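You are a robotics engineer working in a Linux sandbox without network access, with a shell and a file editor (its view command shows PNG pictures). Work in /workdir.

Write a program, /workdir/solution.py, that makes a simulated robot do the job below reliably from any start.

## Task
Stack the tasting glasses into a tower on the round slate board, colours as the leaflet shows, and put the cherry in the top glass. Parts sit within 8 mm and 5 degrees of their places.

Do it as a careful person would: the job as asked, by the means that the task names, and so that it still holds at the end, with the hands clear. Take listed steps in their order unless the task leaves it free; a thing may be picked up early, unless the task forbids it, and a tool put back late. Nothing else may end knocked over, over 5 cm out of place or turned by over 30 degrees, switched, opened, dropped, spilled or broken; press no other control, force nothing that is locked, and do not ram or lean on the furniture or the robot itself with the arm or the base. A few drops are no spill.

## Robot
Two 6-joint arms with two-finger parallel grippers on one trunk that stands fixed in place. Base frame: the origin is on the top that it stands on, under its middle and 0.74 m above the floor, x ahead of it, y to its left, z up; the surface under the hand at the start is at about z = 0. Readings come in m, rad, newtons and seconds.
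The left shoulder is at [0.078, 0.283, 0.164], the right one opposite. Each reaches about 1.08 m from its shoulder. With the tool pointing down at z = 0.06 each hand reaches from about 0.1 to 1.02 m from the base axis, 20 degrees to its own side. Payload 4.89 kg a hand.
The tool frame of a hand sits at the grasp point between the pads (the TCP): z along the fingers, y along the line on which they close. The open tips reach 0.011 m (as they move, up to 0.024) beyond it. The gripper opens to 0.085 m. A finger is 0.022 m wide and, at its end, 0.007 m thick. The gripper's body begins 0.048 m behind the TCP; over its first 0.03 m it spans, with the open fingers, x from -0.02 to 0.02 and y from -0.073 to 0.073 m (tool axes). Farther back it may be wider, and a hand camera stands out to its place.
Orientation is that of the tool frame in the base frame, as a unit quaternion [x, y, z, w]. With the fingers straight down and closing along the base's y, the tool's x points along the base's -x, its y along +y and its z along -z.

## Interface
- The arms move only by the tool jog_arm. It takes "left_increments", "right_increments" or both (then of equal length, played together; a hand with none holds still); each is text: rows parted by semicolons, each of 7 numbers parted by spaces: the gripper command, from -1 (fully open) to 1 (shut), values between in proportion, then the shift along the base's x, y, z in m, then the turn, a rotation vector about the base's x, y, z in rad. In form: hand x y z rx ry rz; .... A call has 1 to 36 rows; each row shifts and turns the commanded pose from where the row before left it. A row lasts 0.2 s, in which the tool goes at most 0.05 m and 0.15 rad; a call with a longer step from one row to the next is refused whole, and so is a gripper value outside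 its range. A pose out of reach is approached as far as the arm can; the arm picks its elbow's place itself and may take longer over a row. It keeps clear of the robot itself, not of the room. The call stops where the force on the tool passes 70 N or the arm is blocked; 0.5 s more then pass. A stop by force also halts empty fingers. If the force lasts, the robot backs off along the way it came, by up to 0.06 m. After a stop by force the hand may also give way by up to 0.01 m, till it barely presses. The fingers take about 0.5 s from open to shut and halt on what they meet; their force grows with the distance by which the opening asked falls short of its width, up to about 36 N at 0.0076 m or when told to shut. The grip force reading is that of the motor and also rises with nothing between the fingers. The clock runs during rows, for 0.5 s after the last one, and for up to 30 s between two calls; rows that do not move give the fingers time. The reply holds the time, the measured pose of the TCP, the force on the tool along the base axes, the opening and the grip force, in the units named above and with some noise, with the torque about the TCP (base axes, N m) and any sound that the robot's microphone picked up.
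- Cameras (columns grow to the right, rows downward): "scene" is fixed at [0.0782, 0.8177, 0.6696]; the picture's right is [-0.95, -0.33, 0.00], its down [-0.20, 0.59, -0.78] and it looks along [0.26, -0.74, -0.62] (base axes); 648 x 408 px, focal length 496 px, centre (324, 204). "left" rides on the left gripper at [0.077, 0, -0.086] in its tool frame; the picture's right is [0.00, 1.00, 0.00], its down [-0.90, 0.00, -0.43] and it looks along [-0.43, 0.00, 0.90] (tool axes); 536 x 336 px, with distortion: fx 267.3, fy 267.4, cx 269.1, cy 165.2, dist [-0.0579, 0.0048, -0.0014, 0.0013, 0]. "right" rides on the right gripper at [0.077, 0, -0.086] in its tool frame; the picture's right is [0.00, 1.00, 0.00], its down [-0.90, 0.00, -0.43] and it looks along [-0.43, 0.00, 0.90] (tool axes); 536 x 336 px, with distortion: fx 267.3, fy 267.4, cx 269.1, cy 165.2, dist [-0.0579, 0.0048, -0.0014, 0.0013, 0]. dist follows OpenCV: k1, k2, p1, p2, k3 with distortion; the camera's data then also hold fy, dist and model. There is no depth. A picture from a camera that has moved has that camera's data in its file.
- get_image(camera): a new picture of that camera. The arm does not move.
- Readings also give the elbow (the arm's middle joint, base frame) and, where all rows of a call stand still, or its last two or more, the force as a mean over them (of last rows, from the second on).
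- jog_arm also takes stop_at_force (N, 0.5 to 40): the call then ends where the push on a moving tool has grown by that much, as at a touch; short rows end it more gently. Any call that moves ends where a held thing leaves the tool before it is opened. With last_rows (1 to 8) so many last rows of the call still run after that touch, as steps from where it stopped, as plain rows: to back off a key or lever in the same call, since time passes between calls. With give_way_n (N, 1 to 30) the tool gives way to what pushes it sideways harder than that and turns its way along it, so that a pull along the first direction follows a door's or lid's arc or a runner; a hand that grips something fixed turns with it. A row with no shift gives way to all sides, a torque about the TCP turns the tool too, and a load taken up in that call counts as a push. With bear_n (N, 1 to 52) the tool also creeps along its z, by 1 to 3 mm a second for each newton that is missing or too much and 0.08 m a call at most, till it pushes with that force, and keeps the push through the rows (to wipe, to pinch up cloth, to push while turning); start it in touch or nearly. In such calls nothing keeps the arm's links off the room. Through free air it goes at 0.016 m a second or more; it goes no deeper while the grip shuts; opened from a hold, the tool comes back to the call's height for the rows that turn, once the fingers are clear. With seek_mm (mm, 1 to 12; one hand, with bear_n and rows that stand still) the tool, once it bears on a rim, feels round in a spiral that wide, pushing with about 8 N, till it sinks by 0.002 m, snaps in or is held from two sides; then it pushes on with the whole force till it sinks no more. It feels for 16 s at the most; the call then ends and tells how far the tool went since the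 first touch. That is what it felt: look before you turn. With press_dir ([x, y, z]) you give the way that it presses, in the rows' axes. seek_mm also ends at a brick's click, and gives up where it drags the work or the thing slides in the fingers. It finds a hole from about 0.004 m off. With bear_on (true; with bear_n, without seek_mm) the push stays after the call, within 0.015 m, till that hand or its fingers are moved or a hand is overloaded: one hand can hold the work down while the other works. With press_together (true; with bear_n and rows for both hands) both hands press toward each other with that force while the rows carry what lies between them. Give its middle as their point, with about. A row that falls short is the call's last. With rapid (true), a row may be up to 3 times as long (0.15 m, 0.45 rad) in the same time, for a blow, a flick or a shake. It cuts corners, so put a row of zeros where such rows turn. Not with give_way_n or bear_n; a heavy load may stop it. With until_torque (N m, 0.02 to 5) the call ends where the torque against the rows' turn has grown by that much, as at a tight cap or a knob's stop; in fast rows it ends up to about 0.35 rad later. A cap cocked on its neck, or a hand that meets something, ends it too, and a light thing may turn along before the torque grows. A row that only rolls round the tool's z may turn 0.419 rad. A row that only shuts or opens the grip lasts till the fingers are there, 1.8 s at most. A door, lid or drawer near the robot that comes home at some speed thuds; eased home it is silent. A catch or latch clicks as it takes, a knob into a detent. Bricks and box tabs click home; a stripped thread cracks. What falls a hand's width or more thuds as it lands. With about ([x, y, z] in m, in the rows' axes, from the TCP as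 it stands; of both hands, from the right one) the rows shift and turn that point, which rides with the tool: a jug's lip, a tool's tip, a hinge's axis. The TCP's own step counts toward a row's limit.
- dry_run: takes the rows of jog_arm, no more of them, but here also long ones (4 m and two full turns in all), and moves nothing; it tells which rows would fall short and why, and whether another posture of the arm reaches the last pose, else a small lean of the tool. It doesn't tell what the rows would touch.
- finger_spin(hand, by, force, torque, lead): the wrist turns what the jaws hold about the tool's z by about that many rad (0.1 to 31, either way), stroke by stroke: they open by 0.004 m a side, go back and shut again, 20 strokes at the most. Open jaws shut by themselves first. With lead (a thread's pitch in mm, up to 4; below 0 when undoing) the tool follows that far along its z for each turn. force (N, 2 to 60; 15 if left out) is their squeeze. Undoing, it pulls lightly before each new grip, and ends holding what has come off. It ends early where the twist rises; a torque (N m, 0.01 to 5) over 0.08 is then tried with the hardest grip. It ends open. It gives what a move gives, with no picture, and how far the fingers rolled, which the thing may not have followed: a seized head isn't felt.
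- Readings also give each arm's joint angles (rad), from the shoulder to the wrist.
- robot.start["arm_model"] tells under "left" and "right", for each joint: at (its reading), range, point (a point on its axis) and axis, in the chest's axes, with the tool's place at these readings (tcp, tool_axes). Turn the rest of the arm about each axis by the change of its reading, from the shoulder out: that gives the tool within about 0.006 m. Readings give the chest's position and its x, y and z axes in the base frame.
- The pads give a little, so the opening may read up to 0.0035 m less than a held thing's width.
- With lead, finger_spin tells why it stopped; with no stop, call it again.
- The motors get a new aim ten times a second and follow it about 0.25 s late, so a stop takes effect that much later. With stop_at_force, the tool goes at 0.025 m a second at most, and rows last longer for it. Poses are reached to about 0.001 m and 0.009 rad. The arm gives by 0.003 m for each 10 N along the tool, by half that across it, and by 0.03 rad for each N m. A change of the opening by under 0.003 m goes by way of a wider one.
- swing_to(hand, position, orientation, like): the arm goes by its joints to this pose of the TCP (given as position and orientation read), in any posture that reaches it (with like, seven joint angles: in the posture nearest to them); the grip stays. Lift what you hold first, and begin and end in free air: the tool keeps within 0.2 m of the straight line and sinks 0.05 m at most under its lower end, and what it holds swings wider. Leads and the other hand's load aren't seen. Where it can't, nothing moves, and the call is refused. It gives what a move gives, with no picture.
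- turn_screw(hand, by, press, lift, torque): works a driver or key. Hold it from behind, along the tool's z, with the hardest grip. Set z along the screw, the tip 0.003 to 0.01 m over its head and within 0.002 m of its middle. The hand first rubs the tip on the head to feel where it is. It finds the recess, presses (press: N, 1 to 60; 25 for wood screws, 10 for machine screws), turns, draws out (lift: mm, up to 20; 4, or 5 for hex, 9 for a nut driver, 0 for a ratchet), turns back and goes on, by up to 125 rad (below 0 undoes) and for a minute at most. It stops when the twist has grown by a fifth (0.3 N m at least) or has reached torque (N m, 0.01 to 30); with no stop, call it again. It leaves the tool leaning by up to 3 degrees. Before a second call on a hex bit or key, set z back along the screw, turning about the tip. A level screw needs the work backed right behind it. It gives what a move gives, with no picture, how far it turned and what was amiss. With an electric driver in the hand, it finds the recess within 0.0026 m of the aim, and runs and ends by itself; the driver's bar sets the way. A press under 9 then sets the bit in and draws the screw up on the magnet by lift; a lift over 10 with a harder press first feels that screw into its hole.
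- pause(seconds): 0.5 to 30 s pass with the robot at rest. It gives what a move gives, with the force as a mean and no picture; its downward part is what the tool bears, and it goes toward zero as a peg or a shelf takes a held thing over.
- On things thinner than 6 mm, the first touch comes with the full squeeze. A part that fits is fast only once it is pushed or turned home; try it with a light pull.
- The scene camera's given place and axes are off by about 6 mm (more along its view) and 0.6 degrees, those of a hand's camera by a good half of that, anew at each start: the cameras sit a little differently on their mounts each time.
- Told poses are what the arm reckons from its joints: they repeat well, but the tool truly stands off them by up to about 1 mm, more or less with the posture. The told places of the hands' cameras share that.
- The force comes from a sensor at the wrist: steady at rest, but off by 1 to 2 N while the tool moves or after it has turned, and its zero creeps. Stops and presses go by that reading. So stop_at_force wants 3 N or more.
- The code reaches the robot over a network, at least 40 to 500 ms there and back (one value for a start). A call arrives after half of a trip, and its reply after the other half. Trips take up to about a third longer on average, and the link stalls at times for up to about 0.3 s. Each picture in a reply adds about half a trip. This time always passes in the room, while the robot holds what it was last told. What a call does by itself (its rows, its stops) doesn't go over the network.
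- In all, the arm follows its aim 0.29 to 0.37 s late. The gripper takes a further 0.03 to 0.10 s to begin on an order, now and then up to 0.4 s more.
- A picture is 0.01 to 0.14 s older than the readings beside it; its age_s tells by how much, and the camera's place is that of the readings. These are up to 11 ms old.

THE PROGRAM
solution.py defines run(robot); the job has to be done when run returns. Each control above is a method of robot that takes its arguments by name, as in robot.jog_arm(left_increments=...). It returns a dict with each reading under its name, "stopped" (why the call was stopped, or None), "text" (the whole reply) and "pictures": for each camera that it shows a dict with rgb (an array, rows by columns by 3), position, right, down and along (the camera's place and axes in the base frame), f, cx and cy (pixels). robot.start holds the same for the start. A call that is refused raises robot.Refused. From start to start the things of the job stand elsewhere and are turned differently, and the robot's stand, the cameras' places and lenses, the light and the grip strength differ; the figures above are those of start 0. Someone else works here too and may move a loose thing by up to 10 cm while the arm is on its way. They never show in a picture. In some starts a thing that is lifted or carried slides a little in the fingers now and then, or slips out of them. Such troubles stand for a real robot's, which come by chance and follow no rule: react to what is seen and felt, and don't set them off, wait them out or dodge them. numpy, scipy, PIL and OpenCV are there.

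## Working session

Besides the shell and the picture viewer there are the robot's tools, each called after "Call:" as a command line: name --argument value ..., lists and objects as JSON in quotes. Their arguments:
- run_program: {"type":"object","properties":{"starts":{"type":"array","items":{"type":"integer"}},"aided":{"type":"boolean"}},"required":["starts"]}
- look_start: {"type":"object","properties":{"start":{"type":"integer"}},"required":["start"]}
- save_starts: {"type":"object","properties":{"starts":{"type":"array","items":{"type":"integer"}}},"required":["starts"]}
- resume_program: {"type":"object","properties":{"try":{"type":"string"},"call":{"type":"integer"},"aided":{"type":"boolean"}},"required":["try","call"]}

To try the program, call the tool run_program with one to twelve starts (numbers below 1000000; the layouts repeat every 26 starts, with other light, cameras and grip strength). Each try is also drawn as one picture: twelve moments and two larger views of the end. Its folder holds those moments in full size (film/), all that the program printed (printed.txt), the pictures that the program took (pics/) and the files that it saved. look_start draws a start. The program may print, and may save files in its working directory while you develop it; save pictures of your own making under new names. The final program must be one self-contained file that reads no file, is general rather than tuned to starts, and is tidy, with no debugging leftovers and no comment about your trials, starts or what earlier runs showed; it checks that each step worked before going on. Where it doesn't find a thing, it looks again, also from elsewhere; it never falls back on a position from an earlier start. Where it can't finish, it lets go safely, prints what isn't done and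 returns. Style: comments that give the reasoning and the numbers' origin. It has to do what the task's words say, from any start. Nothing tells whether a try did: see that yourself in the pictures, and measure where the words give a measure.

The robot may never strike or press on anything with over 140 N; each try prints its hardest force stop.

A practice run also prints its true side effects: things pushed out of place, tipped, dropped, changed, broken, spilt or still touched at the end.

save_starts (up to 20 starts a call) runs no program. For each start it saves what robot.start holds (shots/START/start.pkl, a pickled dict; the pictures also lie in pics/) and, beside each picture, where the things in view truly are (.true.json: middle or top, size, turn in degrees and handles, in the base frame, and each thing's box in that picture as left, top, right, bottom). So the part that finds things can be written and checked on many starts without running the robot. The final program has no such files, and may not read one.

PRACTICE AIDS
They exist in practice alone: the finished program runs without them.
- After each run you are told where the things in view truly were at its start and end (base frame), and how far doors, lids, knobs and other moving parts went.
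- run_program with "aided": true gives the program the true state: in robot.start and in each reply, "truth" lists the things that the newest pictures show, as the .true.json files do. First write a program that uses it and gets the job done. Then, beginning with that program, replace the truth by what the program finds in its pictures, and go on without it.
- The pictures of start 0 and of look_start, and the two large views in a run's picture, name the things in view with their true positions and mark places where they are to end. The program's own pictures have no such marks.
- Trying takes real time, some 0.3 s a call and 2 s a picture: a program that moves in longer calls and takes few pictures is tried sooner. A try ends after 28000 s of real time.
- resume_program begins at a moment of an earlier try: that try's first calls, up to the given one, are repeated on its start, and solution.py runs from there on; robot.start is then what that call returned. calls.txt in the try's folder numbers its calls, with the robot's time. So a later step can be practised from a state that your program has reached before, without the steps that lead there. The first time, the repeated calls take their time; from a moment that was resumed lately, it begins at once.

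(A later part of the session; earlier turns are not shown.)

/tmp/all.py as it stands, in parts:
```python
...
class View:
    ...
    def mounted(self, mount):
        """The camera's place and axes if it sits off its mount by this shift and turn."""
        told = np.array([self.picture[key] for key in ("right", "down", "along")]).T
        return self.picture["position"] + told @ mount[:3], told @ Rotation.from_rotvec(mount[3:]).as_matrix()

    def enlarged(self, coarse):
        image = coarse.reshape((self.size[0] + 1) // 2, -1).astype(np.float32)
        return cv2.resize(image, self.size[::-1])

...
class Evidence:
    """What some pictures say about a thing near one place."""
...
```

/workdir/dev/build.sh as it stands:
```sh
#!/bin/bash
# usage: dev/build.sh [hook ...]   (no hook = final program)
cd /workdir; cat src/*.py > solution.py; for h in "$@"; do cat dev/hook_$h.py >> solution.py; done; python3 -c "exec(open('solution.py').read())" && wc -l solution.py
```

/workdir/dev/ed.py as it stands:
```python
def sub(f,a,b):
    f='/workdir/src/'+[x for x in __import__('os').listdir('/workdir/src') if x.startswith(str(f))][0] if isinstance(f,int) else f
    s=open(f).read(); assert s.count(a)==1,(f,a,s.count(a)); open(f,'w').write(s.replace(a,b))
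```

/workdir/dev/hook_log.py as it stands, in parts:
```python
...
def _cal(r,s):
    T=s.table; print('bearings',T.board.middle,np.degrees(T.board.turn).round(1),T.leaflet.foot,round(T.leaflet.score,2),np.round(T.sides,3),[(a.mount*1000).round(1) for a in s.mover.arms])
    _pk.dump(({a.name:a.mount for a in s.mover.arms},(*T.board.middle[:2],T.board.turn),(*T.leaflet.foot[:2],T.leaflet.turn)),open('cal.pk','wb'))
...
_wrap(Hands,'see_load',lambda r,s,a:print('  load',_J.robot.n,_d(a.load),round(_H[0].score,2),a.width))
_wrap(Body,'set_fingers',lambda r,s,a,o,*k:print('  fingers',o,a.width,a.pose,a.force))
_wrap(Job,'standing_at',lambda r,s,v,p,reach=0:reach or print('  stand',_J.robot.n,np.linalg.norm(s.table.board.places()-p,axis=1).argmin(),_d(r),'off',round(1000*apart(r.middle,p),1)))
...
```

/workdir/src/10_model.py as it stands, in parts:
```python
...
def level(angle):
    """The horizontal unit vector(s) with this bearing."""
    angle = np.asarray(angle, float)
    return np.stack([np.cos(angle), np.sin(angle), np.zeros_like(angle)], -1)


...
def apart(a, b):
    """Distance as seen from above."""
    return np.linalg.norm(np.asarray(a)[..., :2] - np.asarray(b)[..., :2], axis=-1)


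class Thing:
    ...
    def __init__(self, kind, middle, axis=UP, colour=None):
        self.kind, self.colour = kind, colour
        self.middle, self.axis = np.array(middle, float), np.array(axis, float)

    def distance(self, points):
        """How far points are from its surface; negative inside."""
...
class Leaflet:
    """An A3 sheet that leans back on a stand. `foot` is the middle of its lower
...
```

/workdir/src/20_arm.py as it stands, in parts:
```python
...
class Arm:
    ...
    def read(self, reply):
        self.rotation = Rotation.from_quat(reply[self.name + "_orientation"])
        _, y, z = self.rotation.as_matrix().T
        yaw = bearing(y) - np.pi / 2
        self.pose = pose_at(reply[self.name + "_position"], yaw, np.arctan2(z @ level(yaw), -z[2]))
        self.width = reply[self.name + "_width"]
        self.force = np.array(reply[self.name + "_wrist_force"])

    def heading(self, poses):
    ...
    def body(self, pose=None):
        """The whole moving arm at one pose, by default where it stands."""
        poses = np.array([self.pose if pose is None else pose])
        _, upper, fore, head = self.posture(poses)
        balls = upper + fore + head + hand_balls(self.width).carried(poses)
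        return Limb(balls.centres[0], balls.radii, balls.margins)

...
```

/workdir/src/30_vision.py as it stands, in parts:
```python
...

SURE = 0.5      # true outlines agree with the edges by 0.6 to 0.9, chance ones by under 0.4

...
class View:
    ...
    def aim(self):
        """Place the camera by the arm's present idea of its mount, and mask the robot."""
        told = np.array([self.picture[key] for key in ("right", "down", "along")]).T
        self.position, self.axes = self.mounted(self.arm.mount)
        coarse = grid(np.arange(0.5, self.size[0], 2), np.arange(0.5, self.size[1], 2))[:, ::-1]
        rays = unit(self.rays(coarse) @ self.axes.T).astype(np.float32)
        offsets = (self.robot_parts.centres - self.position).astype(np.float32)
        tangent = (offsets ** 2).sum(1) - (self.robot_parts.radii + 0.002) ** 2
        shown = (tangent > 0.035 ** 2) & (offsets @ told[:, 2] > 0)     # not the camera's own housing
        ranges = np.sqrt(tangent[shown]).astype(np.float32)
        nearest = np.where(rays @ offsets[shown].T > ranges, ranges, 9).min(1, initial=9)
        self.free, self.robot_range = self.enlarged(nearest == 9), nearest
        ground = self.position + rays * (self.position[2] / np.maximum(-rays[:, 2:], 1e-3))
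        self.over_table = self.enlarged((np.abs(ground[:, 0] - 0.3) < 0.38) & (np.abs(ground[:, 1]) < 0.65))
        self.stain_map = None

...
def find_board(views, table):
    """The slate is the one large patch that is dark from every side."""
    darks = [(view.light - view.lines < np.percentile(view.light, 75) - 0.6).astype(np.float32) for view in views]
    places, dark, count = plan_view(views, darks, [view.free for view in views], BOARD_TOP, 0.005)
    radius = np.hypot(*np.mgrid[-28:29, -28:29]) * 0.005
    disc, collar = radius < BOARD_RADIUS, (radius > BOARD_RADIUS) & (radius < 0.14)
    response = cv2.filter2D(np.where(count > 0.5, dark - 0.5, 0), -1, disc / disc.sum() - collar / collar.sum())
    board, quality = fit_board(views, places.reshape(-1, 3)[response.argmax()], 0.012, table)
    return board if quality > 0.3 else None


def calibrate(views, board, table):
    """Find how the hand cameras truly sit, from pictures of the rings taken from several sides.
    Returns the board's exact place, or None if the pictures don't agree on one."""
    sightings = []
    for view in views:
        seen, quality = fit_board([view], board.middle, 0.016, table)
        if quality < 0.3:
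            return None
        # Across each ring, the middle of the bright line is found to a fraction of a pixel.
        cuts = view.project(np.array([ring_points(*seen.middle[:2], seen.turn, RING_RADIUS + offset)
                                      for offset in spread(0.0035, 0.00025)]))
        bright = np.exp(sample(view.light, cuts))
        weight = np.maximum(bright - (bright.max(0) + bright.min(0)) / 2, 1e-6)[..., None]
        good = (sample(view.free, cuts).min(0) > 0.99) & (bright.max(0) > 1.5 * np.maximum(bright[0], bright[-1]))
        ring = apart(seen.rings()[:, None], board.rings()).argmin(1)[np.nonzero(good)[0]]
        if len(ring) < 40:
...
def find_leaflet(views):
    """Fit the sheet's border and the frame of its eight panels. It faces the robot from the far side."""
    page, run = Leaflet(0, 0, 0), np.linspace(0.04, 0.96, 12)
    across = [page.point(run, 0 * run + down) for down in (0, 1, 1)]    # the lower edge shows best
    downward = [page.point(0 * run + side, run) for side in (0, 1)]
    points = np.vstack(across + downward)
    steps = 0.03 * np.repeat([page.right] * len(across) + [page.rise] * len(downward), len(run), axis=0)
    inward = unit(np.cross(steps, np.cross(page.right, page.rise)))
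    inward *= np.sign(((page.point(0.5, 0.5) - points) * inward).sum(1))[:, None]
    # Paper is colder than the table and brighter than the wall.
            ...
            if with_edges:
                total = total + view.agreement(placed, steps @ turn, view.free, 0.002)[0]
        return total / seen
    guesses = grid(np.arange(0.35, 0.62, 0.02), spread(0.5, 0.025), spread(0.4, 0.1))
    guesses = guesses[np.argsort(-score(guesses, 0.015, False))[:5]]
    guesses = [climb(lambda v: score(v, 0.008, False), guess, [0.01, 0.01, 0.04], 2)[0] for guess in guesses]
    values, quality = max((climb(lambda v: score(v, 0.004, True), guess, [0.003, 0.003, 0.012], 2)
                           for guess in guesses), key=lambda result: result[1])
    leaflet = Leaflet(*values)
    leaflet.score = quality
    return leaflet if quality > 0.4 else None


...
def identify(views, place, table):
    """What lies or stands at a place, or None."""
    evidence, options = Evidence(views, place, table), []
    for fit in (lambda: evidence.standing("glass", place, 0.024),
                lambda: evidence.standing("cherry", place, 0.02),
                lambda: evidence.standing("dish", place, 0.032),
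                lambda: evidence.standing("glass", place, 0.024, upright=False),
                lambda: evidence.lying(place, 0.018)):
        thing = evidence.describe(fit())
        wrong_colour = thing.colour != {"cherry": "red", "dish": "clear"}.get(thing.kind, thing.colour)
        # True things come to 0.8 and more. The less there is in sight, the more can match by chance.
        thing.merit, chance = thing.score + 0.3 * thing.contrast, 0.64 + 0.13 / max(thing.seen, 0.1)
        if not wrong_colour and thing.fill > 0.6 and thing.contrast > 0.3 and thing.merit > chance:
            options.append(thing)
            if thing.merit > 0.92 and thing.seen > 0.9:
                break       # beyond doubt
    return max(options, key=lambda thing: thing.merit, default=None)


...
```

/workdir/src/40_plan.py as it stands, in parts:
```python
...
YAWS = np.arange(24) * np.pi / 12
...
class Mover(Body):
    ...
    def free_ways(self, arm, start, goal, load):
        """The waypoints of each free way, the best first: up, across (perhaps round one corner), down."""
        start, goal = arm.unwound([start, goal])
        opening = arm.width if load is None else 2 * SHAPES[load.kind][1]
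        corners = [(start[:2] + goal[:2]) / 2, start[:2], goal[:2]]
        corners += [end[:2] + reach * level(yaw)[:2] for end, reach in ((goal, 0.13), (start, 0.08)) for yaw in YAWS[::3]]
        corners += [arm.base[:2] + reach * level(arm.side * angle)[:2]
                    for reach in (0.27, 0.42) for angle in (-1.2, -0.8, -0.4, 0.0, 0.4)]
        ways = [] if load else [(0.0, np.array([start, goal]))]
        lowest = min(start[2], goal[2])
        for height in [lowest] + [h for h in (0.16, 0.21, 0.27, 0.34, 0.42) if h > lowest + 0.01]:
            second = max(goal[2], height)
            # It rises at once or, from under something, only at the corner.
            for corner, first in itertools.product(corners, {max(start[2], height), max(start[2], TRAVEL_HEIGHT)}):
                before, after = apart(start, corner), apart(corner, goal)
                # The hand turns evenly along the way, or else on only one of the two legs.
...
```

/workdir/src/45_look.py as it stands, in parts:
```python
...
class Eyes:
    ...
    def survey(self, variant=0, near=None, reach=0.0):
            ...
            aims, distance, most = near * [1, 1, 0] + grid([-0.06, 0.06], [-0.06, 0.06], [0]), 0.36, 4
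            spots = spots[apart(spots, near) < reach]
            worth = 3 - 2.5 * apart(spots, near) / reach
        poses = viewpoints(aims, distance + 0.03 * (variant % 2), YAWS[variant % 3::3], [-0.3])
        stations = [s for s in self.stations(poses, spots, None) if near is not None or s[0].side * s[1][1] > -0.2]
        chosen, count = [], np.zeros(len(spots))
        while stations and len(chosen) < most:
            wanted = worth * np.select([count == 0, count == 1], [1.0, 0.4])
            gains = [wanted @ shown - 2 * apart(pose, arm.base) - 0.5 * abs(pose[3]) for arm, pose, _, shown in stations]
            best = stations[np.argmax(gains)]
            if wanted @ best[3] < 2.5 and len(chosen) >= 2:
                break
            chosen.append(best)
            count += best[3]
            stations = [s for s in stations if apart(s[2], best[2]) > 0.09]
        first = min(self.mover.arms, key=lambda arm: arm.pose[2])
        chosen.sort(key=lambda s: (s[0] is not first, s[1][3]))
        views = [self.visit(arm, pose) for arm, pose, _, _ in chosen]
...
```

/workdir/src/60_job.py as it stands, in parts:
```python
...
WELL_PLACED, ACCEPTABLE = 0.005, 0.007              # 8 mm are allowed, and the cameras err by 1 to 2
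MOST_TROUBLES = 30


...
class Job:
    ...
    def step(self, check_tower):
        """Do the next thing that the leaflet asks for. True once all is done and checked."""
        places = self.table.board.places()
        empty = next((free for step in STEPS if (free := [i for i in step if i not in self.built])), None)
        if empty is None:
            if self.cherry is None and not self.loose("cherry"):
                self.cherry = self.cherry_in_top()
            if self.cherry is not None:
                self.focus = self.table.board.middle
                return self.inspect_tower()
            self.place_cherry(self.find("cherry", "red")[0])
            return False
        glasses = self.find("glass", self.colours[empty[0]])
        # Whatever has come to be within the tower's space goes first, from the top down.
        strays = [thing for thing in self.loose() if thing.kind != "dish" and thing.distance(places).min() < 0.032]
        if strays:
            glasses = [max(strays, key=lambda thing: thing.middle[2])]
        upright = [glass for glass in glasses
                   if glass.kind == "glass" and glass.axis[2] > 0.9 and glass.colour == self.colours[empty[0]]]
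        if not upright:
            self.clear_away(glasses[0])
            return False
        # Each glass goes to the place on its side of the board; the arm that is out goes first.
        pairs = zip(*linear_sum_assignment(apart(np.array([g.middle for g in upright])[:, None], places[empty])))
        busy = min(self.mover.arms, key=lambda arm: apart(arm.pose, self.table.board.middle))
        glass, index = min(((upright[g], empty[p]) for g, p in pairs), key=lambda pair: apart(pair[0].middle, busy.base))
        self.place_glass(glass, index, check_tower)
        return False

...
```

```bash
cd /workdir && cat > /tmp/e11.py <<'EOF'
import sys,glob; sys.path.insert(0,'/workdir/dev')
from ed import sub
sub(20,'''        self.force = np.array(reply[self.name + "_wrist_force"])
''','')
sub('/workdir/dev/hook_log.py',"a.pose,a.force)","a.pose)")
sub('/workdir/dev/hook_log.py',"round(T.leaflet.score,2),","")
sub(30,'''    leaflet = Leaflet(*values)
    leaflet.score = quality
    return leaflet if quality > 0.4 else None
''','''    return Leaflet(*values) if quality > 0.4 else None
''')
sub(30,'''"""Fit the sheet's border and the frame of its eight panels. It faces the robot from the far side."""''',
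'''"""Fit the sheet's border, or return None. It faces the robot from the far side of the table."""''')
sub(10,'''        self.middle, self.axis = np.array(middle, float), np.array(axis, float)
''','''        self.middle, self.axis = np.array(middle, float), np.array(axis, float)
        self.score = self.seen = self.fill = self.contrast = 0.0    # how well it showed; see Evidence
''')
sub(30,'''        thing.merit, chance = thing.score + 0.3 * thing.contrast, 0.64 + 0.13 / max(thing.seen, 0.1)
        if not wrong_colour and thing.fill > 0.6 and thing.contrast > 0.3 and thing.merit > chance:
            options.append(thing)
            if thing.merit > 0.92 and thing.seen > 0.9:
                break       # beyond doubt
    return max(options, key=lambda thing: thing.merit, default=None)
''','''        merit, chance = thing.score + 0.3 * thing.contrast, 0.64 + 0.13 / max(thing.seen, 0.1)
        if not wrong_colour and thing.fill > 0.6 and thing.contrast > 0.3 and merit > chance:
            merits[thing] = merit
            if merit > 0.92 and thing.seen > 0.9:
                break       # beyond doubt
    return max(merits, key=merits.get, default=None)
''')
sub(30,'evidence, options = Evidence(views, place, table), []','evidence, merits = Evidence(views, place, table), {}')
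sub(30,'# True things come to 0.8 and more. The less there is in sight, the more can match by chance.','# A real thing has both an outline and a body. The less is in sight, the more can match by chance.')
sub(30,'SURE = 0.5      # true outlines agree with the edges by 0.6 to 0.9, chance ones by under 0.4','SURE = 0.5      # half way between an outline that lies wholly on edges (1) and one laid at random (0)')
sub(30,'''        self.over_table = self.enlarged(''','''        # The stretch in front of both arms is surely table top; its colour is taken from there.
        self.over_table = self.enlarged(''')
sub(30,'''        told = np.array([self.picture[key] for key in ("right", "down", "along")]).T
        self.position, self.axes = self.mounted(self.arm.mount)
''','''        self.position, self.axes = self.mounted(self.arm.mount)
''')
sub(30,'(offsets @ told[:, 2] > 0)     #','(offsets @ self.axes[:, 2] > 0)     #')
sub(40,'''        corners += [end[:2] + reach * level(yaw)[:2] for end, reach in ((goal, 0.13), (start, 0.08)) for yaw in YAWS[::3]]
''','''        corners += [end[:2] + reach * level(yaw)[:2]
                    for end, reach in ((goal, 0.13), (start, 0.08)) for yaw in YAWS[::3]]
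''')
sub(45,'''            gains = [wanted @ shown - 2 * apart(pose, arm.base) - 0.5 * abs(pose[3]) for arm, pose, _, shown in stations]
''','''            # Newly shown spots count for a station, a long reach and a turned hand against it.
            gains = [wanted @ shown - 2 * apart(pose, arm.base) - 0.5 * abs(pose[3])
                     for arm, pose, _, shown in stations]
''')
sub(60,'''        glass, index = min(((upright[g], empty[p]) for g, p in pairs), key=lambda pair: apart(pair[0].middle, busy.base))
''','''        glass, index = min(((upright[g], empty[p]) for g, p in pairs),
                           key=lambda pair: apart(pair[0].middle, busy.base))
''')
sub(30,'''    return board if quality > 0.3 else None
''','''    return board if quality > RINGS_SHOW else None
''')
sub(30,'''        if quality < 0.3:
''','''        if quality < RINGS_SHOW:
''')
sub(30,'''at random (0)
''','''at random (0)
RINGS_SHOW = 0.3    # a white line one pixel wide keeps 0.4 of its contrast under a blur of one pixel
''')
sub(30,'SURE = 0.5      #','SURE = 0.5          #')
sub(60,'''MOST_TROUBLES = 30
''','''MOST_TROUBLES = 30                                  # some three for each part
''')
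fs=sorted(glob.glob('/workdir/src/*.py'))
for f in fs:
    s=open(f).read().rstrip('\n')+'\n'; open(f,'w').write(s+('\n\n' if f!=fs[-1] else ''))
EOF
python3 /tmp/e11.py; dev/build.sh; awk 'length>120{print FILENAME":"FNR": "length}' src/*.py; sed -n '/def clear_away/,/def step/p' src/60_job.py
```

```text
1948 solution.py
    def clear_away(self, thing):
        """Stand a thing upright on a free spot or, if the fingers can't get at it, a glass beside it.
        Where the hand can't turn a glass that far in one go, it is first laid down where there is room."""
        glasses = [glass for glass in self.table.things if glass.kind == "glass" and glass is not thing]
        beside = [glass for glass in glasses if apart(glass.middle, thing.middle) < 0.085
                  and not any(other.distance(glass.middle + UP * GLASS_HEIGHT) < RIM_RADIUS
                              for other in (thing, *glasses))]
        beside.sort(key=lambda glass: (glass in self.built.values(), -apart(glass.middle, self.table.board.middle)))
        for each in (thing, *beside):
            axes = [UP] if each.axis[2] > 0.9 else [UP, level(0.0)] if each.axis[2] > -0.9 else [level(0.0)]
            if self.shift(each, [spot for axis in axes for spot in self.hands.free_spots(each, each.middle, axis)]):
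                return self.look_again(self.focus, 0.15)
        raise Trouble(f"no hand can take the {thing.colour} {thing.kind}")

    def place_glass(self, glass, index, check_tower):
        place = self.table.board.places()[index]
        done = self.shift(glass, [Thing("glass", place)], check_tower)
        if done is None:    # no arm reaches both, so it goes by way of the table
            return self.clear_away(glass)
        self.confirm(*done, index)

    def confirm(self, arm, placed, index):
        """Look, from above, whether the glass that the hand has just left stands where it was put."""
        place = placed.middle
        views = self.eyes.look_at(place, 0.24, YAWS, [-0.25, 0.0]) if arm.pose[4] > STEEP else []
        seen = self.standing_at(views or [self.eyes.snap(arm)], place)
        if seen.score < SURE:
            raise Trouble(f"the {placed.colour} glass does not stand where it was put")
        placed.middle = seen.middle
        if apart(seen.middle, place) > WELL_PLACED:
            raise Trouble(f"the {placed.colour} glass stands off its place")
        self.built[index] = placed

    def place_cherry(self, cherry):
        top = self.built[TOP].middle
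        done = self.shift(cherry, [Thing("cherry", top + UP * (GLASS_HEIGHT + CHERRY_HEIGHT) / 2)])
        if done is None:
            return self.clear_away(cherry)
        self.table.things.remove(done[1])
        self.cherry = self.cherry_in_top()
        if self.cherry is None:
            raise Trouble("the cherry does not show in the top glass")
        if apart(self.cherry.middle, self.table.board.middle) > 0.0065:
            self.centre_cherry()

    def centre_cherry(self):
        """A cherry that has rolled to the wall lies 8 to 9 mm off the glass's axis. With the glass
        eased a third of that the other way, both are well within 8 mm of their places."""
        glass = self.built[TOP]
        target = Thing("glass", self.table.board.places()[TOP] - (self.cherry.middle - glass.middle) * [1, 1, 0] / 3)
        plan = self.hands.reach(glass, [target])
        if plan is not None:
            arm, grasp, _, _ = plan
            del self.built[TOP]
            self.cherry = None
            self.hands.grip(arm, glass, grasp)
            self.confirm(arm, self.hands.ease(arm, target), TOP)

    def find(self, kind, colour):
        """The loose things of a kind; if none is known, table and tower are searched, twice if need be."""
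        for _ in range(2):
            if not self.loose(kind, colour):
                self.look_again()
            if not self.loose(kind, colour) and not self.inspect_tower():
                raise Trouble("the tower is not as it was")
        if not self.loose(kind, colour):
            raise GiveUp(f"no {colour} {kind} was found")
        return self.loose(kind, colour)

    def step(self, check_tower):
```

```bash
cd /workdir && wc -l solution.py && python3 -c "import ast;ast.parse(open('solution.py').read())" && grep -n "open(\|pickle\|truth\|hook" solution.py | head; head -60 solution.py
```

```text
1948 solution.py
"""Stack the tasting glasses into a tower on the slate board and put the cherry in the top glass.

The hand cameras survey the table, are calibrated on the slate's rings and read the colours
off the leaflet. Each glass is then gripped at its rim, carried low along a way that is free
for the whole arm, lowered until it is felt to stand, and checked in a picture. Whenever
something is not as expected, the robot looks again and goes on from what it sees.
"""

import itertools

import cv2
import numpy as np
from scipy import ndimage
from scipy.optimize import least_squares, linear_sum_assignment
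from scipy.spatial.transform import Rotation

UP = np.array([0.0, 0.0, 1.0])

# ---------------------------------------------------------------------------
# The things of the job (metres; sizes as measured on the things themselves)
# ---------------------------------------------------------------------------

GLASS_HEIGHT, RIM_RADIUS, FOOT_RADIUS, WALL = 0.060, 0.026, 0.021, 0.0023
TAPER = np.arctan2(RIM_RADIUS - FOOT_RADIUS, GLASS_HEIGHT)    # also the rise of a lying glass's axis
LYING_HEIGHT = (RIM_RADIUS + FOOT_RADIUS) / 2 * np.cos(TAPER)    # of its middle
GLASS_FLOOR = 0.009     # thickness of its base
BOARD_RADIUS, BOARD_TOP = 0.117, 0.009
RING_RADIUS, RING_PITCH = 0.024, 0.062    # the six white rings on the slate
CHERRY_RADIUS, CHERRY_HEIGHT = 0.0115, 0.020
LEAFLET_WIDTH, LEAFLET_DEPTH, LEAFLET_TOP = 0.420, 0.193, 0.265
STEP_ICONS = np.array([[0.463, 0.125], [0.703, 0.125], [0.942, 0.125], [0.224, 0.567]])    # shares of the page
TABLE_X, TABLE_Y = (-0.09, 0.73), (-0.85, 0.85)    # the table's side edges are looked for within TABLE_Y
COLOURS = ("blue", "clear", "green", "red")

# Every round thing is a cut cone: radius at the foot, radius at the top, height.
SHAPES = {
    "glass": (FOOT_RADIUS, RIM_RADIUS, GLASS_HEIGHT),
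    "cherry": (CHERRY_RADIUS, CHERRY_RADIUS, CHERRY_HEIGHT),
    "dish": (0.030, 0.043, 0.013),
    "board": (BOARD_RADIUS, BOARD_RADIUS, BOARD_TOP),
}


def unit(v):
    return v / np.maximum(np.linalg.norm(v, axis=-1, keepdims=True), 1e-12)


def wrap(angle):
    return (angle + np.pi) % (2 * np.pi) - np.pi


def level(angle):
    """The horizontal unit vector(s) with this bearing."""
    angle = np.asarray(angle, float)
    return np.stack([np.cos(angle), np.sin(angle), np.zeros_like(angle)], -1)


def bearing(v):
    return np.arctan2(v[..., 1], v[..., 0])
```

Call:
run_program --starts '[312,313,314,315,316,317,318,319,320,321,322,323]'

```text
start 312: the program ran to its end; ended at 1084 s after 545 calls; force stops 0; side effects: none; picture: runs/030_start312/film.png
truly, at the start (base frame, m): round slate board middle [0.318, 0.092, 0.005], turned -93.0 degrees; blue tasting glass middle [0.422, 0.454, 0.03], turned 90.0 degrees; blue tasting glass middle [0.156, -0.095, 0.03], turned -86.0 degrees; blue tasting glass middle [0.254, 0.319, 0.03], turned -73.0 degrees; clear tasting glass middle [0.13, 0.009, 0.03], turned 33.0 degrees; clear tasting glass middle [0.345, 0.271, 0.03], turned -95.0 degrees; clear tasting glass middle [0.15, -0.264, 0.03], turned -5.0 degrees; green tasting glass middle [0.269, -0.161, 0.03], turned 24.0 degrees; green tasting glass middle [0.27, 0.396, 0.03], turned -1.0 degrees; green tasting glass middle [0.409, -0.109, 0.03], turned 16.0 degrees; red tasting glass middle [0.202, 0.407, 0.03], turned 0.0 degrees; leaflet middle [0.59, 0.09, 0.133], turned -89.0 degrees; cherry dish middle [0.35, -0.28, 0.006], turned -90.0 degrees
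truly, at the end (base frame, m): round slate board middle [0.318, 0.092, 0.005], turned -93.0 degrees; blue tasting glass middle [0.339, 0.121, 0.039], turned 90.0 degrees; blue tasting glass middle [0.334, 0.06, 0.039], turned -71.0 degrees; blue tasting glass middle [0.282, 0.094, 0.039], turned -73.0 degrees; clear tasting glass middle [0.078, 0.045, 0.023], turned 54.0 degrees; clear tasting glass middle [0.287, 0.156, 0.039], turned -95.0 degrees; clear tasting glass middle [0.39, 0.088, 0.039], turned -5.0 degrees; green tasting glass middle [0.269, -0.161, 0.03], turned 24.0 degrees; green tasting glass middle [0.27, 0.396, 0.03], turned -1.0 degrees; red tasting glass middle [0.202, 0.407, 0.03], turned 0.0 degrees; label feeder middle [0.391, -0.96, 0.038], turned -90.0 degrees
Looking again: the glass is not in the left hand
Looking again: no hand can take the clear glass
Looking again: no hand can take the clear glass
Looking again: no hand can take the clear glass
Looking again: no hand can take the clear glass
Looking again: no hand can take the clear glass
Looking again: no hand can take the clear glass
Looking again: no hand can take the clear glass
Looking again: no hand can take the clear glass
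Looking again: no hand can take the clear glass
Looking again: no hand can take the clear glass
Looking again: no hand can take the clear glass
Looking again: no hand can take the clear glass
Looking again: no hand can take the clear glass
Looking again: no hand can take the clear glass
Looking again: no hand can take the clear glass
Looking again: no hand can take the clear glass
Looking again: no hand can take the clear glass
Looking again: no hand can take the clear glass
Looking again: no hand can take the clear glass
Looking again: no hand can take the clear glass
Looking again: no hand can take the clear glass
Looking again: no hand can take the clear glass
Looking again: no hand can take the clear glass
Looking again: no hand can take the clear glass
Looking again: no hand can take the clear glass
Looking again: no hand can take the clear glass
Looking again: no hand can take the clear glass
Looking again: no hand can take the clear glass
Looking again: no hand can take the clear glass
Not done: too much went wrong. 5 of 10 glasses are in place, and the cherry is not seen in the top glass.

start 313: the program ran to its end; ended at 606 s after 331 calls; force stops 0; side effects: none; picture: runs/030_start313/film.png
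truly, at the start (base frame, m): round slate board middle [0.34, 0.108, 0.005], turned -91.0 degrees; blue tasting glass middle [0.246, 0.438, 0.03], turned -3.0 degrees; blue tasting glass middle [0.136, -0.182, 0.03], turned 38.0 degrees; blue tasting glass middle [0.217, 0.324, 0.03], turned -147.0 degrees; clear tasting glass middle [0.088, 0.161, 0.03], turned 157.0 degrees; clear tasting glass middle [0.436, 0.277, 0.03], turned -72.0 degrees; clear tasting glass middle [0.429, -0.136, 0.03], turned -128.0 degrees; green tasting glass middle [0.114, 0.026, 0.03], turned 103.0 degrees; green tasting glass middle [0.547, 0.499, 0.03], turned 85.0 degrees; green tasting glass middle [0.224, -0.115, 0.03], turned 83.0 degrees; red tasting glass middle [0.313, 0.294, 0.03], turned 12.0 degrees; cocktail cherry middle [0.141, -0.26, 0.01], turned 34.0 degrees; leaflet middle [0.589, 0.015, 0.133], turned -89.0 degrees; cherry dish middle [0.35, -0.28, 0.006], turned -90.0 degrees
truly, at the end (base frame, m): round slate board middle [0.34, 0.108, 0.005], turned -91.0 degrees; blue tasting glass middle [0.358, 0.138, 0.039], turned 12.0 degrees; blue tasting glass middle [0.357, 0.076, 0.039], turned 38.0 degrees; blue tasting glass middle [0.304, 0.108, 0.039], turned -147.0 degrees; clear tasting glass middle [0.305, 0.169, 0.039], turned 172.0 degrees; clear tasting glass middle [0.411, 0.106, 0.039], turned -72.0 degrees; clear tasting glass middle [0.303, 0.046, 0.039], turned -129.0 degrees; green tasting glass middle [0.323, 0.138, 0.099], turned 97.0 degrees; green tasting glass middle [0.375, 0.106, 0.099], turned 85.0 degrees; green tasting glass middle [0.323, 0.076, 0.099], turned 82.0 degrees; red tasting glass middle [0.34, 0.108, 0.159], turned 12.0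 degrees
Looking again: the green glass is not where it was
The tower stands, with the cherry in the top glass.

start 314: the program ran to its end; ended at 576 s after 321 calls; force stops 0; side effects: none; picture: runs/030_start314/film.png
truly, at the start (base frame, m): round slate board middle [0.275, 0.027, 0.005], turned -82.0 degrees; blue tasting glass middle [0.148, 0.238, 0.03], turned -71.0 degrees; blue tasting glass middle [0.073, -0.089, 0.03], turned -143.0 degrees; blue tasting glass middle [0.351, 0.297, 0.03], turned -17.0 degrees; clear tasting glass middle [0.326, -0.19, 0.03], turned -88.0 degrees; clear tasting glass middle [0.268, 0.237, 0.03], turned 7.0 degrees; clear tasting glass middle [0.226, -0.314, 0.03], turned 38.0 degrees; green tasting glass middle [0.437, -0.162, 0.03], turned 41.0 degrees; green tasting glass middle [0.461, 0.379, 0.03], turned 69.0 degrees; green tasting glass middle [0.436, -0.25, 0.03], turned -21.0 degrees; red tasting glass middle [0.224, 0.395, 0.03], turned -171.0 degrees; leaflet middle [0.594, -0.077, 0.133], turned -90.0 degrees; cherry dish middle [0.35, -0.38, 0.006], turned -90.0 degrees
truly, at the end (base frame, m): round slate board middle [0.275, 0.027, 0.005], turned -82.0 degrees; blue tasting glass middle [0.24, 0.022, 0.039], turned -70.0 degrees; blue tasting glass middle [0.295, -0.003, 0.039], turned -146.0 degrees; clear tasting glass middle [0.346, 0.037, 0.039], turned -88.0 degrees; clear tasting glass middle [0.231, 0.083, 0.039], turned 7.0 degrees; clear tasting glass middle [0.248, -0.039, 0.039], turned 70.0 degrees; green tasting glass middle [0.311, 0.032, 0.099], turned 41.0 degrees; green tasting glass middle [0.252, 0.055, 0.099], turned 69.0 degrees; green tasting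 glass middle [0.261, -0.006, 0.099], turned -24.0 degrees; red tasting glass middle [0.275, 0.024, 0.159], turned 162.0 degrees; cherry dish middle [0.35, -0.38, 0.006], turned -90.0 degrees
The tower stands, with the cherry in the top glass.

start 315: the program ran to its end; ended at 629 s after 323 calls; force stops 0; side effects: none; picture: runs/030_start315/film.png
truly, at the start (base frame, m): round slate board middle [0.337, -0.005, 0.005], turned -89.0 degrees; blue tasting glass middle [0.262, 0.334, 0.03], turned 0.0 degrees; blue tasting glass middle [0.365, -0.248, 0.03], turned 111.0 degrees; blue tasting glass middle [0.451, 0.364, 0.03], turned 155.0 degrees; clear tasting glass middle [0.505, -0.304, 0.03], turned 135.0 degrees; clear tasting glass middle [0.319, 0.222, 0.03], turned 43.0 degrees; clear tasting glass middle [0.258, -0.355, 0.03], turned 112.0 degrees; green tasting glass middle [0.346, 0.437, 0.03], turned 67.0 degrees; green tasting glass middle [0.132, -0.291, 0.03], turned -168.0 degrees; red tasting glass middle [0.14, -0.019, 0.03], turned 155.0 degrees; cocktail cherry middle [0.33, -0.458, 0.01], turned 162.0 degrees; leaflet middle [0.606, 0.008, 0.133], turned -89.0 degrees; cherry dish middle [0.35, -0.38, 0.006], turned -90.0 degrees
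truly, at the end (base frame, m): round slate board middle [0.337, -0.005, 0.005], turned -89.0 degrees; blue tasting glass middle [0.302, -0.006, 0.039], turned 3.0 degrees; blue tasting glass middle [0.356, -0.035, 0.039], turned 109.0 degrees; blue tasting glass middle [0.355, 0.026, 0.039], turned 150.0 degrees; clear tasting glass middle [0.408, -0.005, 0.039], turned 132.0 degrees; clear tasting glass middle [0.301, 0.057, 0.039], turned 42.0 degrees; clear tasting glass middle [0.303, -0.067, 0.039], turned 141.0 degrees; green tasting glass middle [0.318, 0.026, 0.099], turned -24.0 degrees; green tasting glass middle [0.373, -0.004, 0.099], turned 67.0 degrees; green tasting glass middle [0.32, -0.036, 0.099], turned -172.0 degrees; red tasting glass middle [0.337, -0.005, 0.159], turned 154.0 degrees; cherry dish middle [0.35, -0.38, 0.006], turned -90.0 degrees
The tower stands, with the cherry in the top glass.

start 316: the program ran to its end; ended at 579 s after 316 calls; force stops 0; side effects: none; picture: runs/030_start316/film.png
truly, at the start (base frame, m): round slate board middle [0.31, 0.11, 0.005], turned -90.0 degrees; blue tasting glass middle [0.301, 0.333, 0.03], turned -40.0 degrees; blue tasting glass middle [0.281, -0.093, 0.03], turned 157.0 degrees; blue tasting glass middle [0.402, 0.295, 0.03], turned 90.0 degrees; clear tasting glass middle [0.426, -0.395, 0.03], turned 131.0 degrees; clear tasting glass middle [0.338, 0.572, 0.03], turned -97.0 degrees; clear tasting glass middle [0.389, -0.158, 0.03], turned -134.0 degrees; green tasting glass middle [0.115, -0.235, 0.03], turned 39.0 degrees; green tasting glass middle [0.263, 0.449, 0.03], turned 20.0 degrees; green tasting glass middle [0.479, -0.218, 0.03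], turned -165.0 degrees; red tasting glass middle [0.129, 0.088, 0.03], turned -59.0 degrees; cocktail cherry middle [0.257, -0.223, 0.01], turned -25.0 degrees; leaflet middle [0.585, 0.089, 0.133], turned -87.0 degrees; cherry dish middle [0.35, -0.28, 0.006], turned -90.0 degrees
truly, at the end (base frame, m): round slate board middle [0.31, 0.11, 0.005], turned -90.0 degrees; blue tasting glass middle [0.273, 0.11, 0.039], turned -41.0 degrees; blue tasting glass middle [0.33, 0.078, 0.039], turned 157.0 degrees; blue tasting glass middle [0.328, 0.141, 0.039], turned 90.0 degrees; clear tasting glass middle [0.276, 0.049, 0.039], turned 131.0 degrees; clear tasting glass middle [0.275, 0.172, 0.039], turned -97.0 degrees; clear tasting glass middle [0.384, 0.111, 0.039], turned -134.0 degrees; green tasting glass middle [0.293, 0.078, 0.099], turned 54.0 degrees; green tasting glass middle [0.292, 0.142, 0.099], turned -40.0 degrees; green tasting glass middle [0.348, 0.111, 0.099], turned -166.0 degrees; red tasting glass middle [0.31, 0.11, 0.159], turned -58.0 degrees; cocktail cherry middle [0.31, 0.109, 0.149], turned -25.0 degrees
The tower stands, with the cherry in the top glass.

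start 317: the program ran to its end; ended at 600 s after 335 calls; force stops 0; side effects: none; picture: runs/030_start317/film.png
truly, at the start (base frame, m): round slate board middle [0.289, 0.045, 0.005], turned 177.0 degrees; blue tasting glass middle [0.346, 0.46, 0.03], turned -169.0 degrees; blue tasting glass middle [0.235, -0.215, 0.03], turned -169.0 degrees; blue tasting glass middle [0.218, 0.432, 0.03], turned 51.0 degrees; clear tasting glass middle [0.413, -0.357, 0.03], turned -58.0 degrees; clear tasting glass middle [0.378, 0.316, 0.03], turned -64.0 degrees; green tasting glass middle [0.247, -0.13, 0.03], turned -94.0 degrees; green tasting glass middle [0.165, 0.255, 0.03], turned 16.0 degrees; green tasting glass middle [0.063, -0.162, 0.03], turned -37.0 degrees; red tasting glass middle [0.081, 0.124, 0.03], turned -99.0 degrees; leaflet middle [0.549, -0.03, 0.133], turned -91.0 degrees; cherry dish middle [0.3, -0.33, 0.006], turned -90.0 degrees
truly, at the end (base frame, m): round slate board middle [0.289, 0.045, 0.005], turned 176.0 degrees; blue tasting glass middle [0.318, 0.025, 0.039], turned -165.0 degrees; blue tasting glass middle [0.257, 0.029, 0.039], turned -169.0 degrees; blue tasting glass middle [0.292, 0.08, 0.039], turned 20.0 degrees; clear tasting glass middle [0.286, -0.026, 0.039], turned -58.0 degrees; clear tasting glass middle [0.229, 0.085, 0.039], turned 61.0 degrees; green tasting glass middle [0.286, 0.01, 0.099], turned -94.0 degrees; green tasting glass middle [0.259, 0.064, 0.099], turned -14.0 degrees; red tasting glass middle [0.29, 0.045, 0.159], turned -99.0 degrees; cocktail cherry middle [0.295, 0.047, 0.149], turned 123.0 degrees
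Looking again: the green glass is not where it was
The tower stands, with the cherry in the top glass.

start 318: the program ran to its end; ended at 601 s after 341 calls; force stops 0; side effects: none; picture: runs/030_start318/film.png
truly, at the start (base frame, m): round slate board middle [0.317, 0.035, 0.005], turned -92.0 degrees; blue tasting glass middle [0.476, 0.242, 0.03], turned -107.0 degrees; blue tasting glass middle [0.284, -0.247, 0.03], turned 168.0 degrees; blue tasting glass middle [0.302, 0.447, 0.03], turned -73.0 degrees; clear tasting glass middle [0.184, -0.296, 0.03], turned -166.0 degrees; clear tasting glass middle [0.318, 0.214, 0.03], turned -178.0 degrees; green tasting glass middle [0.204, -0.159, 0.03], turned 36.0 degrees; green tasting glass middle [0.124, 0.093, 0.03], turned 75.0 degrees; green tasting glass middle [0.376, -0.249, 0.03], turned 120.0 degrees; red tasting glass middle [0.249, 0.305, 0.03], turned -101.0 degrees; leaflet middle [0.598, -0.06, 0.133], turned -93.0 degrees; cherry dish middle [0.35, -0.38, 0.006], turned -90.0 degrees
truly, at the end (base frame, m): round slate board middle [0.317, 0.035, 0.005], turned -92.0 degrees; blue tasting glass middle [0.334, 0.005, 0.039], turned 154.0 degrees; blue tasting glass middle [0.282, 0.037, 0.039], turned -74.0 degrees; clear tasting glass middle [0.28, -0.024, 0.039], turned 28.0 degrees; clear tasting glass middle [0.283, 0.098, 0.039], turned -178.0 degrees; clear tasting glass middle [0.389, 0.035, 0.039], turned 1.0 degrees; green tasting glass middle [0.298, 0.005, 0.099], turned 36.0 degrees; green tasting glass middle [0.3, 0.067, 0.099], turned 75.0 degrees; green tasting glass middle [0.353, 0.036, 0.099], turned 120.0 degrees; red tasting glass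 middle [0.32, 0.039, 0.159], turned -101.0 degrees; cocktail cherry middle [0.319, 0.031, 0.149], turned -28.0 degrees; cherry dish middle [0.35, -0.38, 0.006], turned -90.0 degrees
The tower stands, with the cherry in the top glass.

start 319: the program ran to its end; ended at 612 s after 344 calls; force stops 0; side effects: none; picture: runs/030_start319/film.png
truly, at the start (base frame, m): round slate board middle [0.247, -0.038, 0.005], turned -87.0 degrees; blue tasting glass middle [0.283, 0.317, 0.03], turned -8.0 degrees; blue tasting glass middle [0.281, -0.483, 0.03], turned -158.0 degrees; blue tasting glass middle [0.288, 0.427, 0.03], turned 46.0 degrees; clear tasting glass middle [0.408, -0.209, 0.03], turned -7.0 degrees; clear tasting glass middle [0.429, 0.361, 0.03], turned 78.0 degrees; clear tasting glass middle [0.184, -0.215, 0.03], turned 114.0 degrees; green tasting glass middle [0.309, -0.272, 0.03], turned -105.0 degrees; green tasting glass middle [0.2, 0.166, 0.03], turned -163.0 degrees; green tasting glass middle [0.207, -0.333, 0.03], turned -75.0 degrees; red tasting glass middle [0.289, 0.167, 0.03], turned -4.0 degrees; cocktail cherry middle [0.487, -0.277, 0.01], turned -29.0 degrees; leaflet middle [0.602, -0.009, 0.133], turned -94.0 degrees; cherry dish middle [0.35, -0.38, 0.006], turned -90.0 degrees
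truly, at the end (base frame, m): round slate board middle [0.247, -0.038, 0.005], turned -87.0 degrees; blue tasting glass middle [0.264, -0.005, 0.039], turned 7.0 degrees; blue tasting glass middle [0.268, -0.068, 0.039], turned 156.0 degrees; blue tasting glass middle [0.212, -0.04, 0.039], turned 46.0 degrees; clear tasting glass middle [0.319, -0.034, 0.039], turned -8.0 degrees; clear tasting glass middle [0.208, 0.022, 0.039], turned 79.0 degrees; clear tasting glass middle [0.216, -0.102, 0.039], turned 125.0 degrees; green tasting glass middle [0.283, -0.036, 0.099], turned -106.0 degrees; green tasting glass middle [0.229, -0.008, 0.099], turned -179.0 degrees; green tasting glass middle [0.232, -0.069, 0.099], turned -74.0 degrees; red tasting glass middle [0.247, -0.038, 0.159], turned -4.0 degrees; cocktail cherry middle [0.246, -0.039, 0.148], turned -28.0 degrees; cherry dish middle [0.35, -0.38, 0.006], turned -90.0 degrees
Looking again: the right arm was stopped: stopped in row 17 (right hand): the force on the tool changed by as much as was asked; the commanded pose now lies on the row's line, as far along as the tool got
The tower stands, with the cherry in the top glass.

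start 320: the program ran to its end; ended at 701 s after 394 calls; force stops 0; side effects: none; picture: runs/030_start320/film.png
truly, at the start (base frame, m): round slate board middle [0.264, 0.086, 0.005], turned -81.0 degrees; blue tasting glass middle [0.337, 0.273, 0.03], turned -113.0 degrees; blue tasting glass middle [0.281, -0.188, 0.03], turned -100.0 degrees; clear tasting glass middle [0.284, -0.106, 0.03], turned 108.0 degrees; clear tasting glass middle [0.184, -0.312, 0.03], turned 176.0 degrees; green tasting glass middle [0.184, -0.11, 0.03], turned -87.0 degrees; green tasting glass middle [0.275, 0.365, 0.03], turned 177.0 degrees; green tasting glass middle [0.539, -0.104, 0.03], turned 158.0 degrees; red tasting glass middle [0.508, 0.455, 0.03], turned 140.0 degrees; cocktail cherry middle [0.265, -0.298, 0.01], turned -174.0 degrees; leaflet middle [0.595, 0.162, 0.133], turned -86.0 degrees; cherry dish middle [0.35, -0.28, 0.006], turned -90.0 degrees
truly, at the end (base frame, m): round slate board middle [0.264, 0.086, 0.005], turned -81.0 degrees; blue tasting glass middle [0.277, 0.118, 0.039], turned -112.0 degrees; blue tasting glass middle [0.23, 0.08, 0.039], turned 104.0 degrees; clear tasting glass middle [0.239, 0.02, 0.039], turned 64.0 degrees; clear tasting glass middle [0.22, 0.142, 0.039], turned -146.0 degrees; clear tasting glass middle [0.335, 0.098, 0.039], turned 141.0 degrees; green tasting glass middle [0.252, 0.053, 0.099], turned -87.0 degrees; green tasting glass middle [0.243, 0.115, 0.099], turned 177.0 degrees; green tasting glass middle [0.3, 0.092, 0.099], turned 158.0 degrees; red tasting glass middle [0.265, 0.087, 0.159], turned 140.0 degrees; cocktail cherry middle [0.267, 0.091, 0.148], turned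 -162.0 degrees; leaflet middle [0.595, 0.162, 0.133], turned -86.0 degrees
Looking again: the glass is not in the left hand
Looking again: the glass is not in the left hand
The tower stands, with the cherry in the top glass.

start 321: the program ran to its end; ended at 572 s after 319 calls; force stops 0; side effects: none; picture: runs/030_start321/film.png
truly, at the start (base frame, m): round slate board middle [0.318, -0.064, 0.005], turned -79.0 degrees; blue tasting glass middle [0.283, 0.161, 0.03], turned 68.0 degrees; blue tasting glass middle [0.514, -0.387, 0.03], turned 111.0 degrees; blue tasting glass middle [0.194, 0.124, 0.03], turned 176.0 degrees; clear tasting glass middle [0.423, -0.256, 0.03], turned 13.0 degrees; clear tasting glass middle [0.196, 0.265, 0.03], turned -102.0 degrees; clear tasting glass middle [0.265, -0.573, 0.03], turned -1.0 degrees; green tasting glass middle [0.495, 0.194, 0.03], turned 132.0 degrees; green tasting glass middle [0.263, -0.253, 0.03], turned -177.0 degrees; red tasting glass middle [0.506, 0.36, 0.03], turned 33.0 degrees; cocktail cherry middle [0.324, -0.339, 0.01], turned -154.0 degrees; leaflet middle [0.596, -0.085, 0.133], turned -87.0 degrees; cherry dish middle [0.35, -0.43, 0.006], turned -90.0 degrees
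truly, at the end (base frame, m): round slate board middle [0.318, -0.064, 0.005], turned -79.0 degrees; blue tasting glass middle [0.33, -0.03, 0.039], turned 68.0 degrees; blue tasting glass middle [0.342, -0.09, 0.039], turned 111.0 degrees; blue tasting glass middle [0.283, -0.071, 0.039], turned 176.0 degrees; clear tasting glass middle [0.388, -0.048, 0.039], turned 13.0 degrees; clear tasting glass middle [0.271, -0.011, 0.039], turned 93.0 degrees; clear tasting glass middle [0.296, -0.131, 0.039], turned -4.0 degrees; green tasting glass middle [0.293, -0.035, 0.099], turned 123.0 degrees; green tasting glass middle [0.354, -0.058, 0.099], turned 132.0 degrees; green tasting glass middle [0.306, -0.097, 0.099], turned -177.0 degrees; red tasting glass middle [0.319, -0.063, 0.159], turned 33.0 degrees; cocktail cherry middle [0.321, -0.066, 0.148], turned -156.0 degrees; cherry dish middle [0.35, -0.43, 0.006], turned -90.0 degrees
The tower stands, with the cherry in the top glass.

start 322: the program ran to its end; ended at 792 s after 410 calls; force stops 0; side effects: none; picture: runs/030_start322/film.png
truly, at the start (base frame, m): round slate board middle [0.29, 0.085, 0.005], turned -91.0 degrees; blue tasting glass middle [0.439, 0.359, 0.03], turned 115.0 degrees; blue tasting glass middle [0.443, -0.295, 0.03], turned 63.0 degrees; blue tasting glass middle [0.352, 0.432, 0.03], turned 124.0 degrees; clear tasting glass middle [0.22, -0.401, 0.03], turned -92.0 degrees; clear tasting glass middle [0.45, 0.278, 0.03], turned -96.0 degrees; clear tasting glass middle [0.178, -0.1, 0.03], turned 89.0 degrees; green tasting glass middle [0.378, -0.448, 0.03], turned 134.0 degrees; green tasting glass middle [0.345, -0.084, 0.03], turned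 111.0 degrees; red tasting glass middle [0.35, 0.272, 0.03], turned 133.0 degrees; cocktail cherry middle [0.218, -0.249, 0.01], turned -76.0 degrees; leaflet middle [0.565, -0.014, 0.133], turned -97.0 degrees; cherry dish middle [0.35, -0.33, 0.006], turned -90.0 degrees
truly, at the end (base frame, m): round slate board middle [0.29, 0.085, 0.005], turned -91.0 degrees; blue tasting glass middle [0.307, 0.116, 0.039], turned 101.0 degrees; blue tasting glass middle [0.309, 0.054, 0.039], turned 64.0 degrees; blue tasting glass middle [0.255, 0.085, 0.039], turned 124.0 degrees; clear tasting glass middle [0.256, 0.147, 0.039], turned -78.0 degrees; clear tasting glass middle [0.361, 0.083, 0.039], turned -96.0 degrees; green tasting glass middle [0.273, 0.054, 0.099], turned 134.0 degrees; green tasting glass middle [0.273, 0.117, 0.099], turned 30.0 degrees; green tasting glass middle [0.327, 0.084, 0.099], turned 112.0 degrees; red tasting glass middle [0.292, 0.086, 0.159], turned 132.0 degrees; cocktail cherry middle [0.286, 0.082, 0.149], turned -65.0 degrees
Looking again: the glass is not in the right hand
Looking again: the clear glass does not stand where it was put
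The tower stands, with the cherry in the top glass.

start 323: the program ran to its end; ended at 672 s after 325 calls; force stops 0; side effects: none; picture: runs/030_start323/film.png
truly, at the start (base frame, m): round slate board middle [0.232, 0.163, 0.005], turned 178.0 degrees; blue tasting glass middle [0.391, -0.138, 0.03], turned 65.0 degrees; blue tasting glass middle [0.26, 0.55, 0.03], turned 38.0 degrees; clear tasting glass middle [0.306, -0.077, 0.03], turned -76.0 degrees; clear tasting glass middle [0.435, 0.324, 0.03], turned 79.0 degrees; clear tasting glass middle [0.145, -0.153, 0.03], turned 113.0 degrees; green tasting glass middle [0.194, -0.288, 0.03], turned 92.0 degrees; green tasting glass middle [0.418, 0.164, 0.03], turned 156.0 degrees; green tasting glass middle [0.451, -0.256, 0.03], turned -59.0 degrees; cocktail cherry middle [0.238, -0.136, 0.01], turned 3.0 degrees; leaflet middle [0.594, 0.041, 0.133], turned -90.0 degrees
truly, at the end (base frame, m): round slate board middle [0.232, 0.163, 0.005], turned 178.0 degrees; blue tasting glass middle [0.233, 0.2, 0.039], turned 106.0 degrees; blue tasting glass middle [0.262, 0.145, 0.039], turned 65.0 degrees; blue tasting glass middle [0.2, 0.148, 0.039], turned 37.0 degrees; clear tasting glass middle [0.229, 0.093, 0.039], turned -76.0 degrees; clear tasting glass middle [0.295, 0.196, 0.039], turned 83.0 degrees; clear tasting glass middle [0.171, 0.203, 0.039], turned 114.0 degrees; green tasting glass middle [0.2, 0.183, 0.099], turned -133.0 degrees; green tasting glass middle [0.263, 0.179, 0.099], turned 154.0 degrees; green tasting glass middle [0.232, 0.13, 0.099], turned -57.0 degrees; red tasting glass middle [0.232, 0.163, 0.159], turned -65.0 degrees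; cocktail cherry middle [0.232, 0.163, 0.148], turned 7.0 degrees
The tower stands, with the cherry in the top glass.
```

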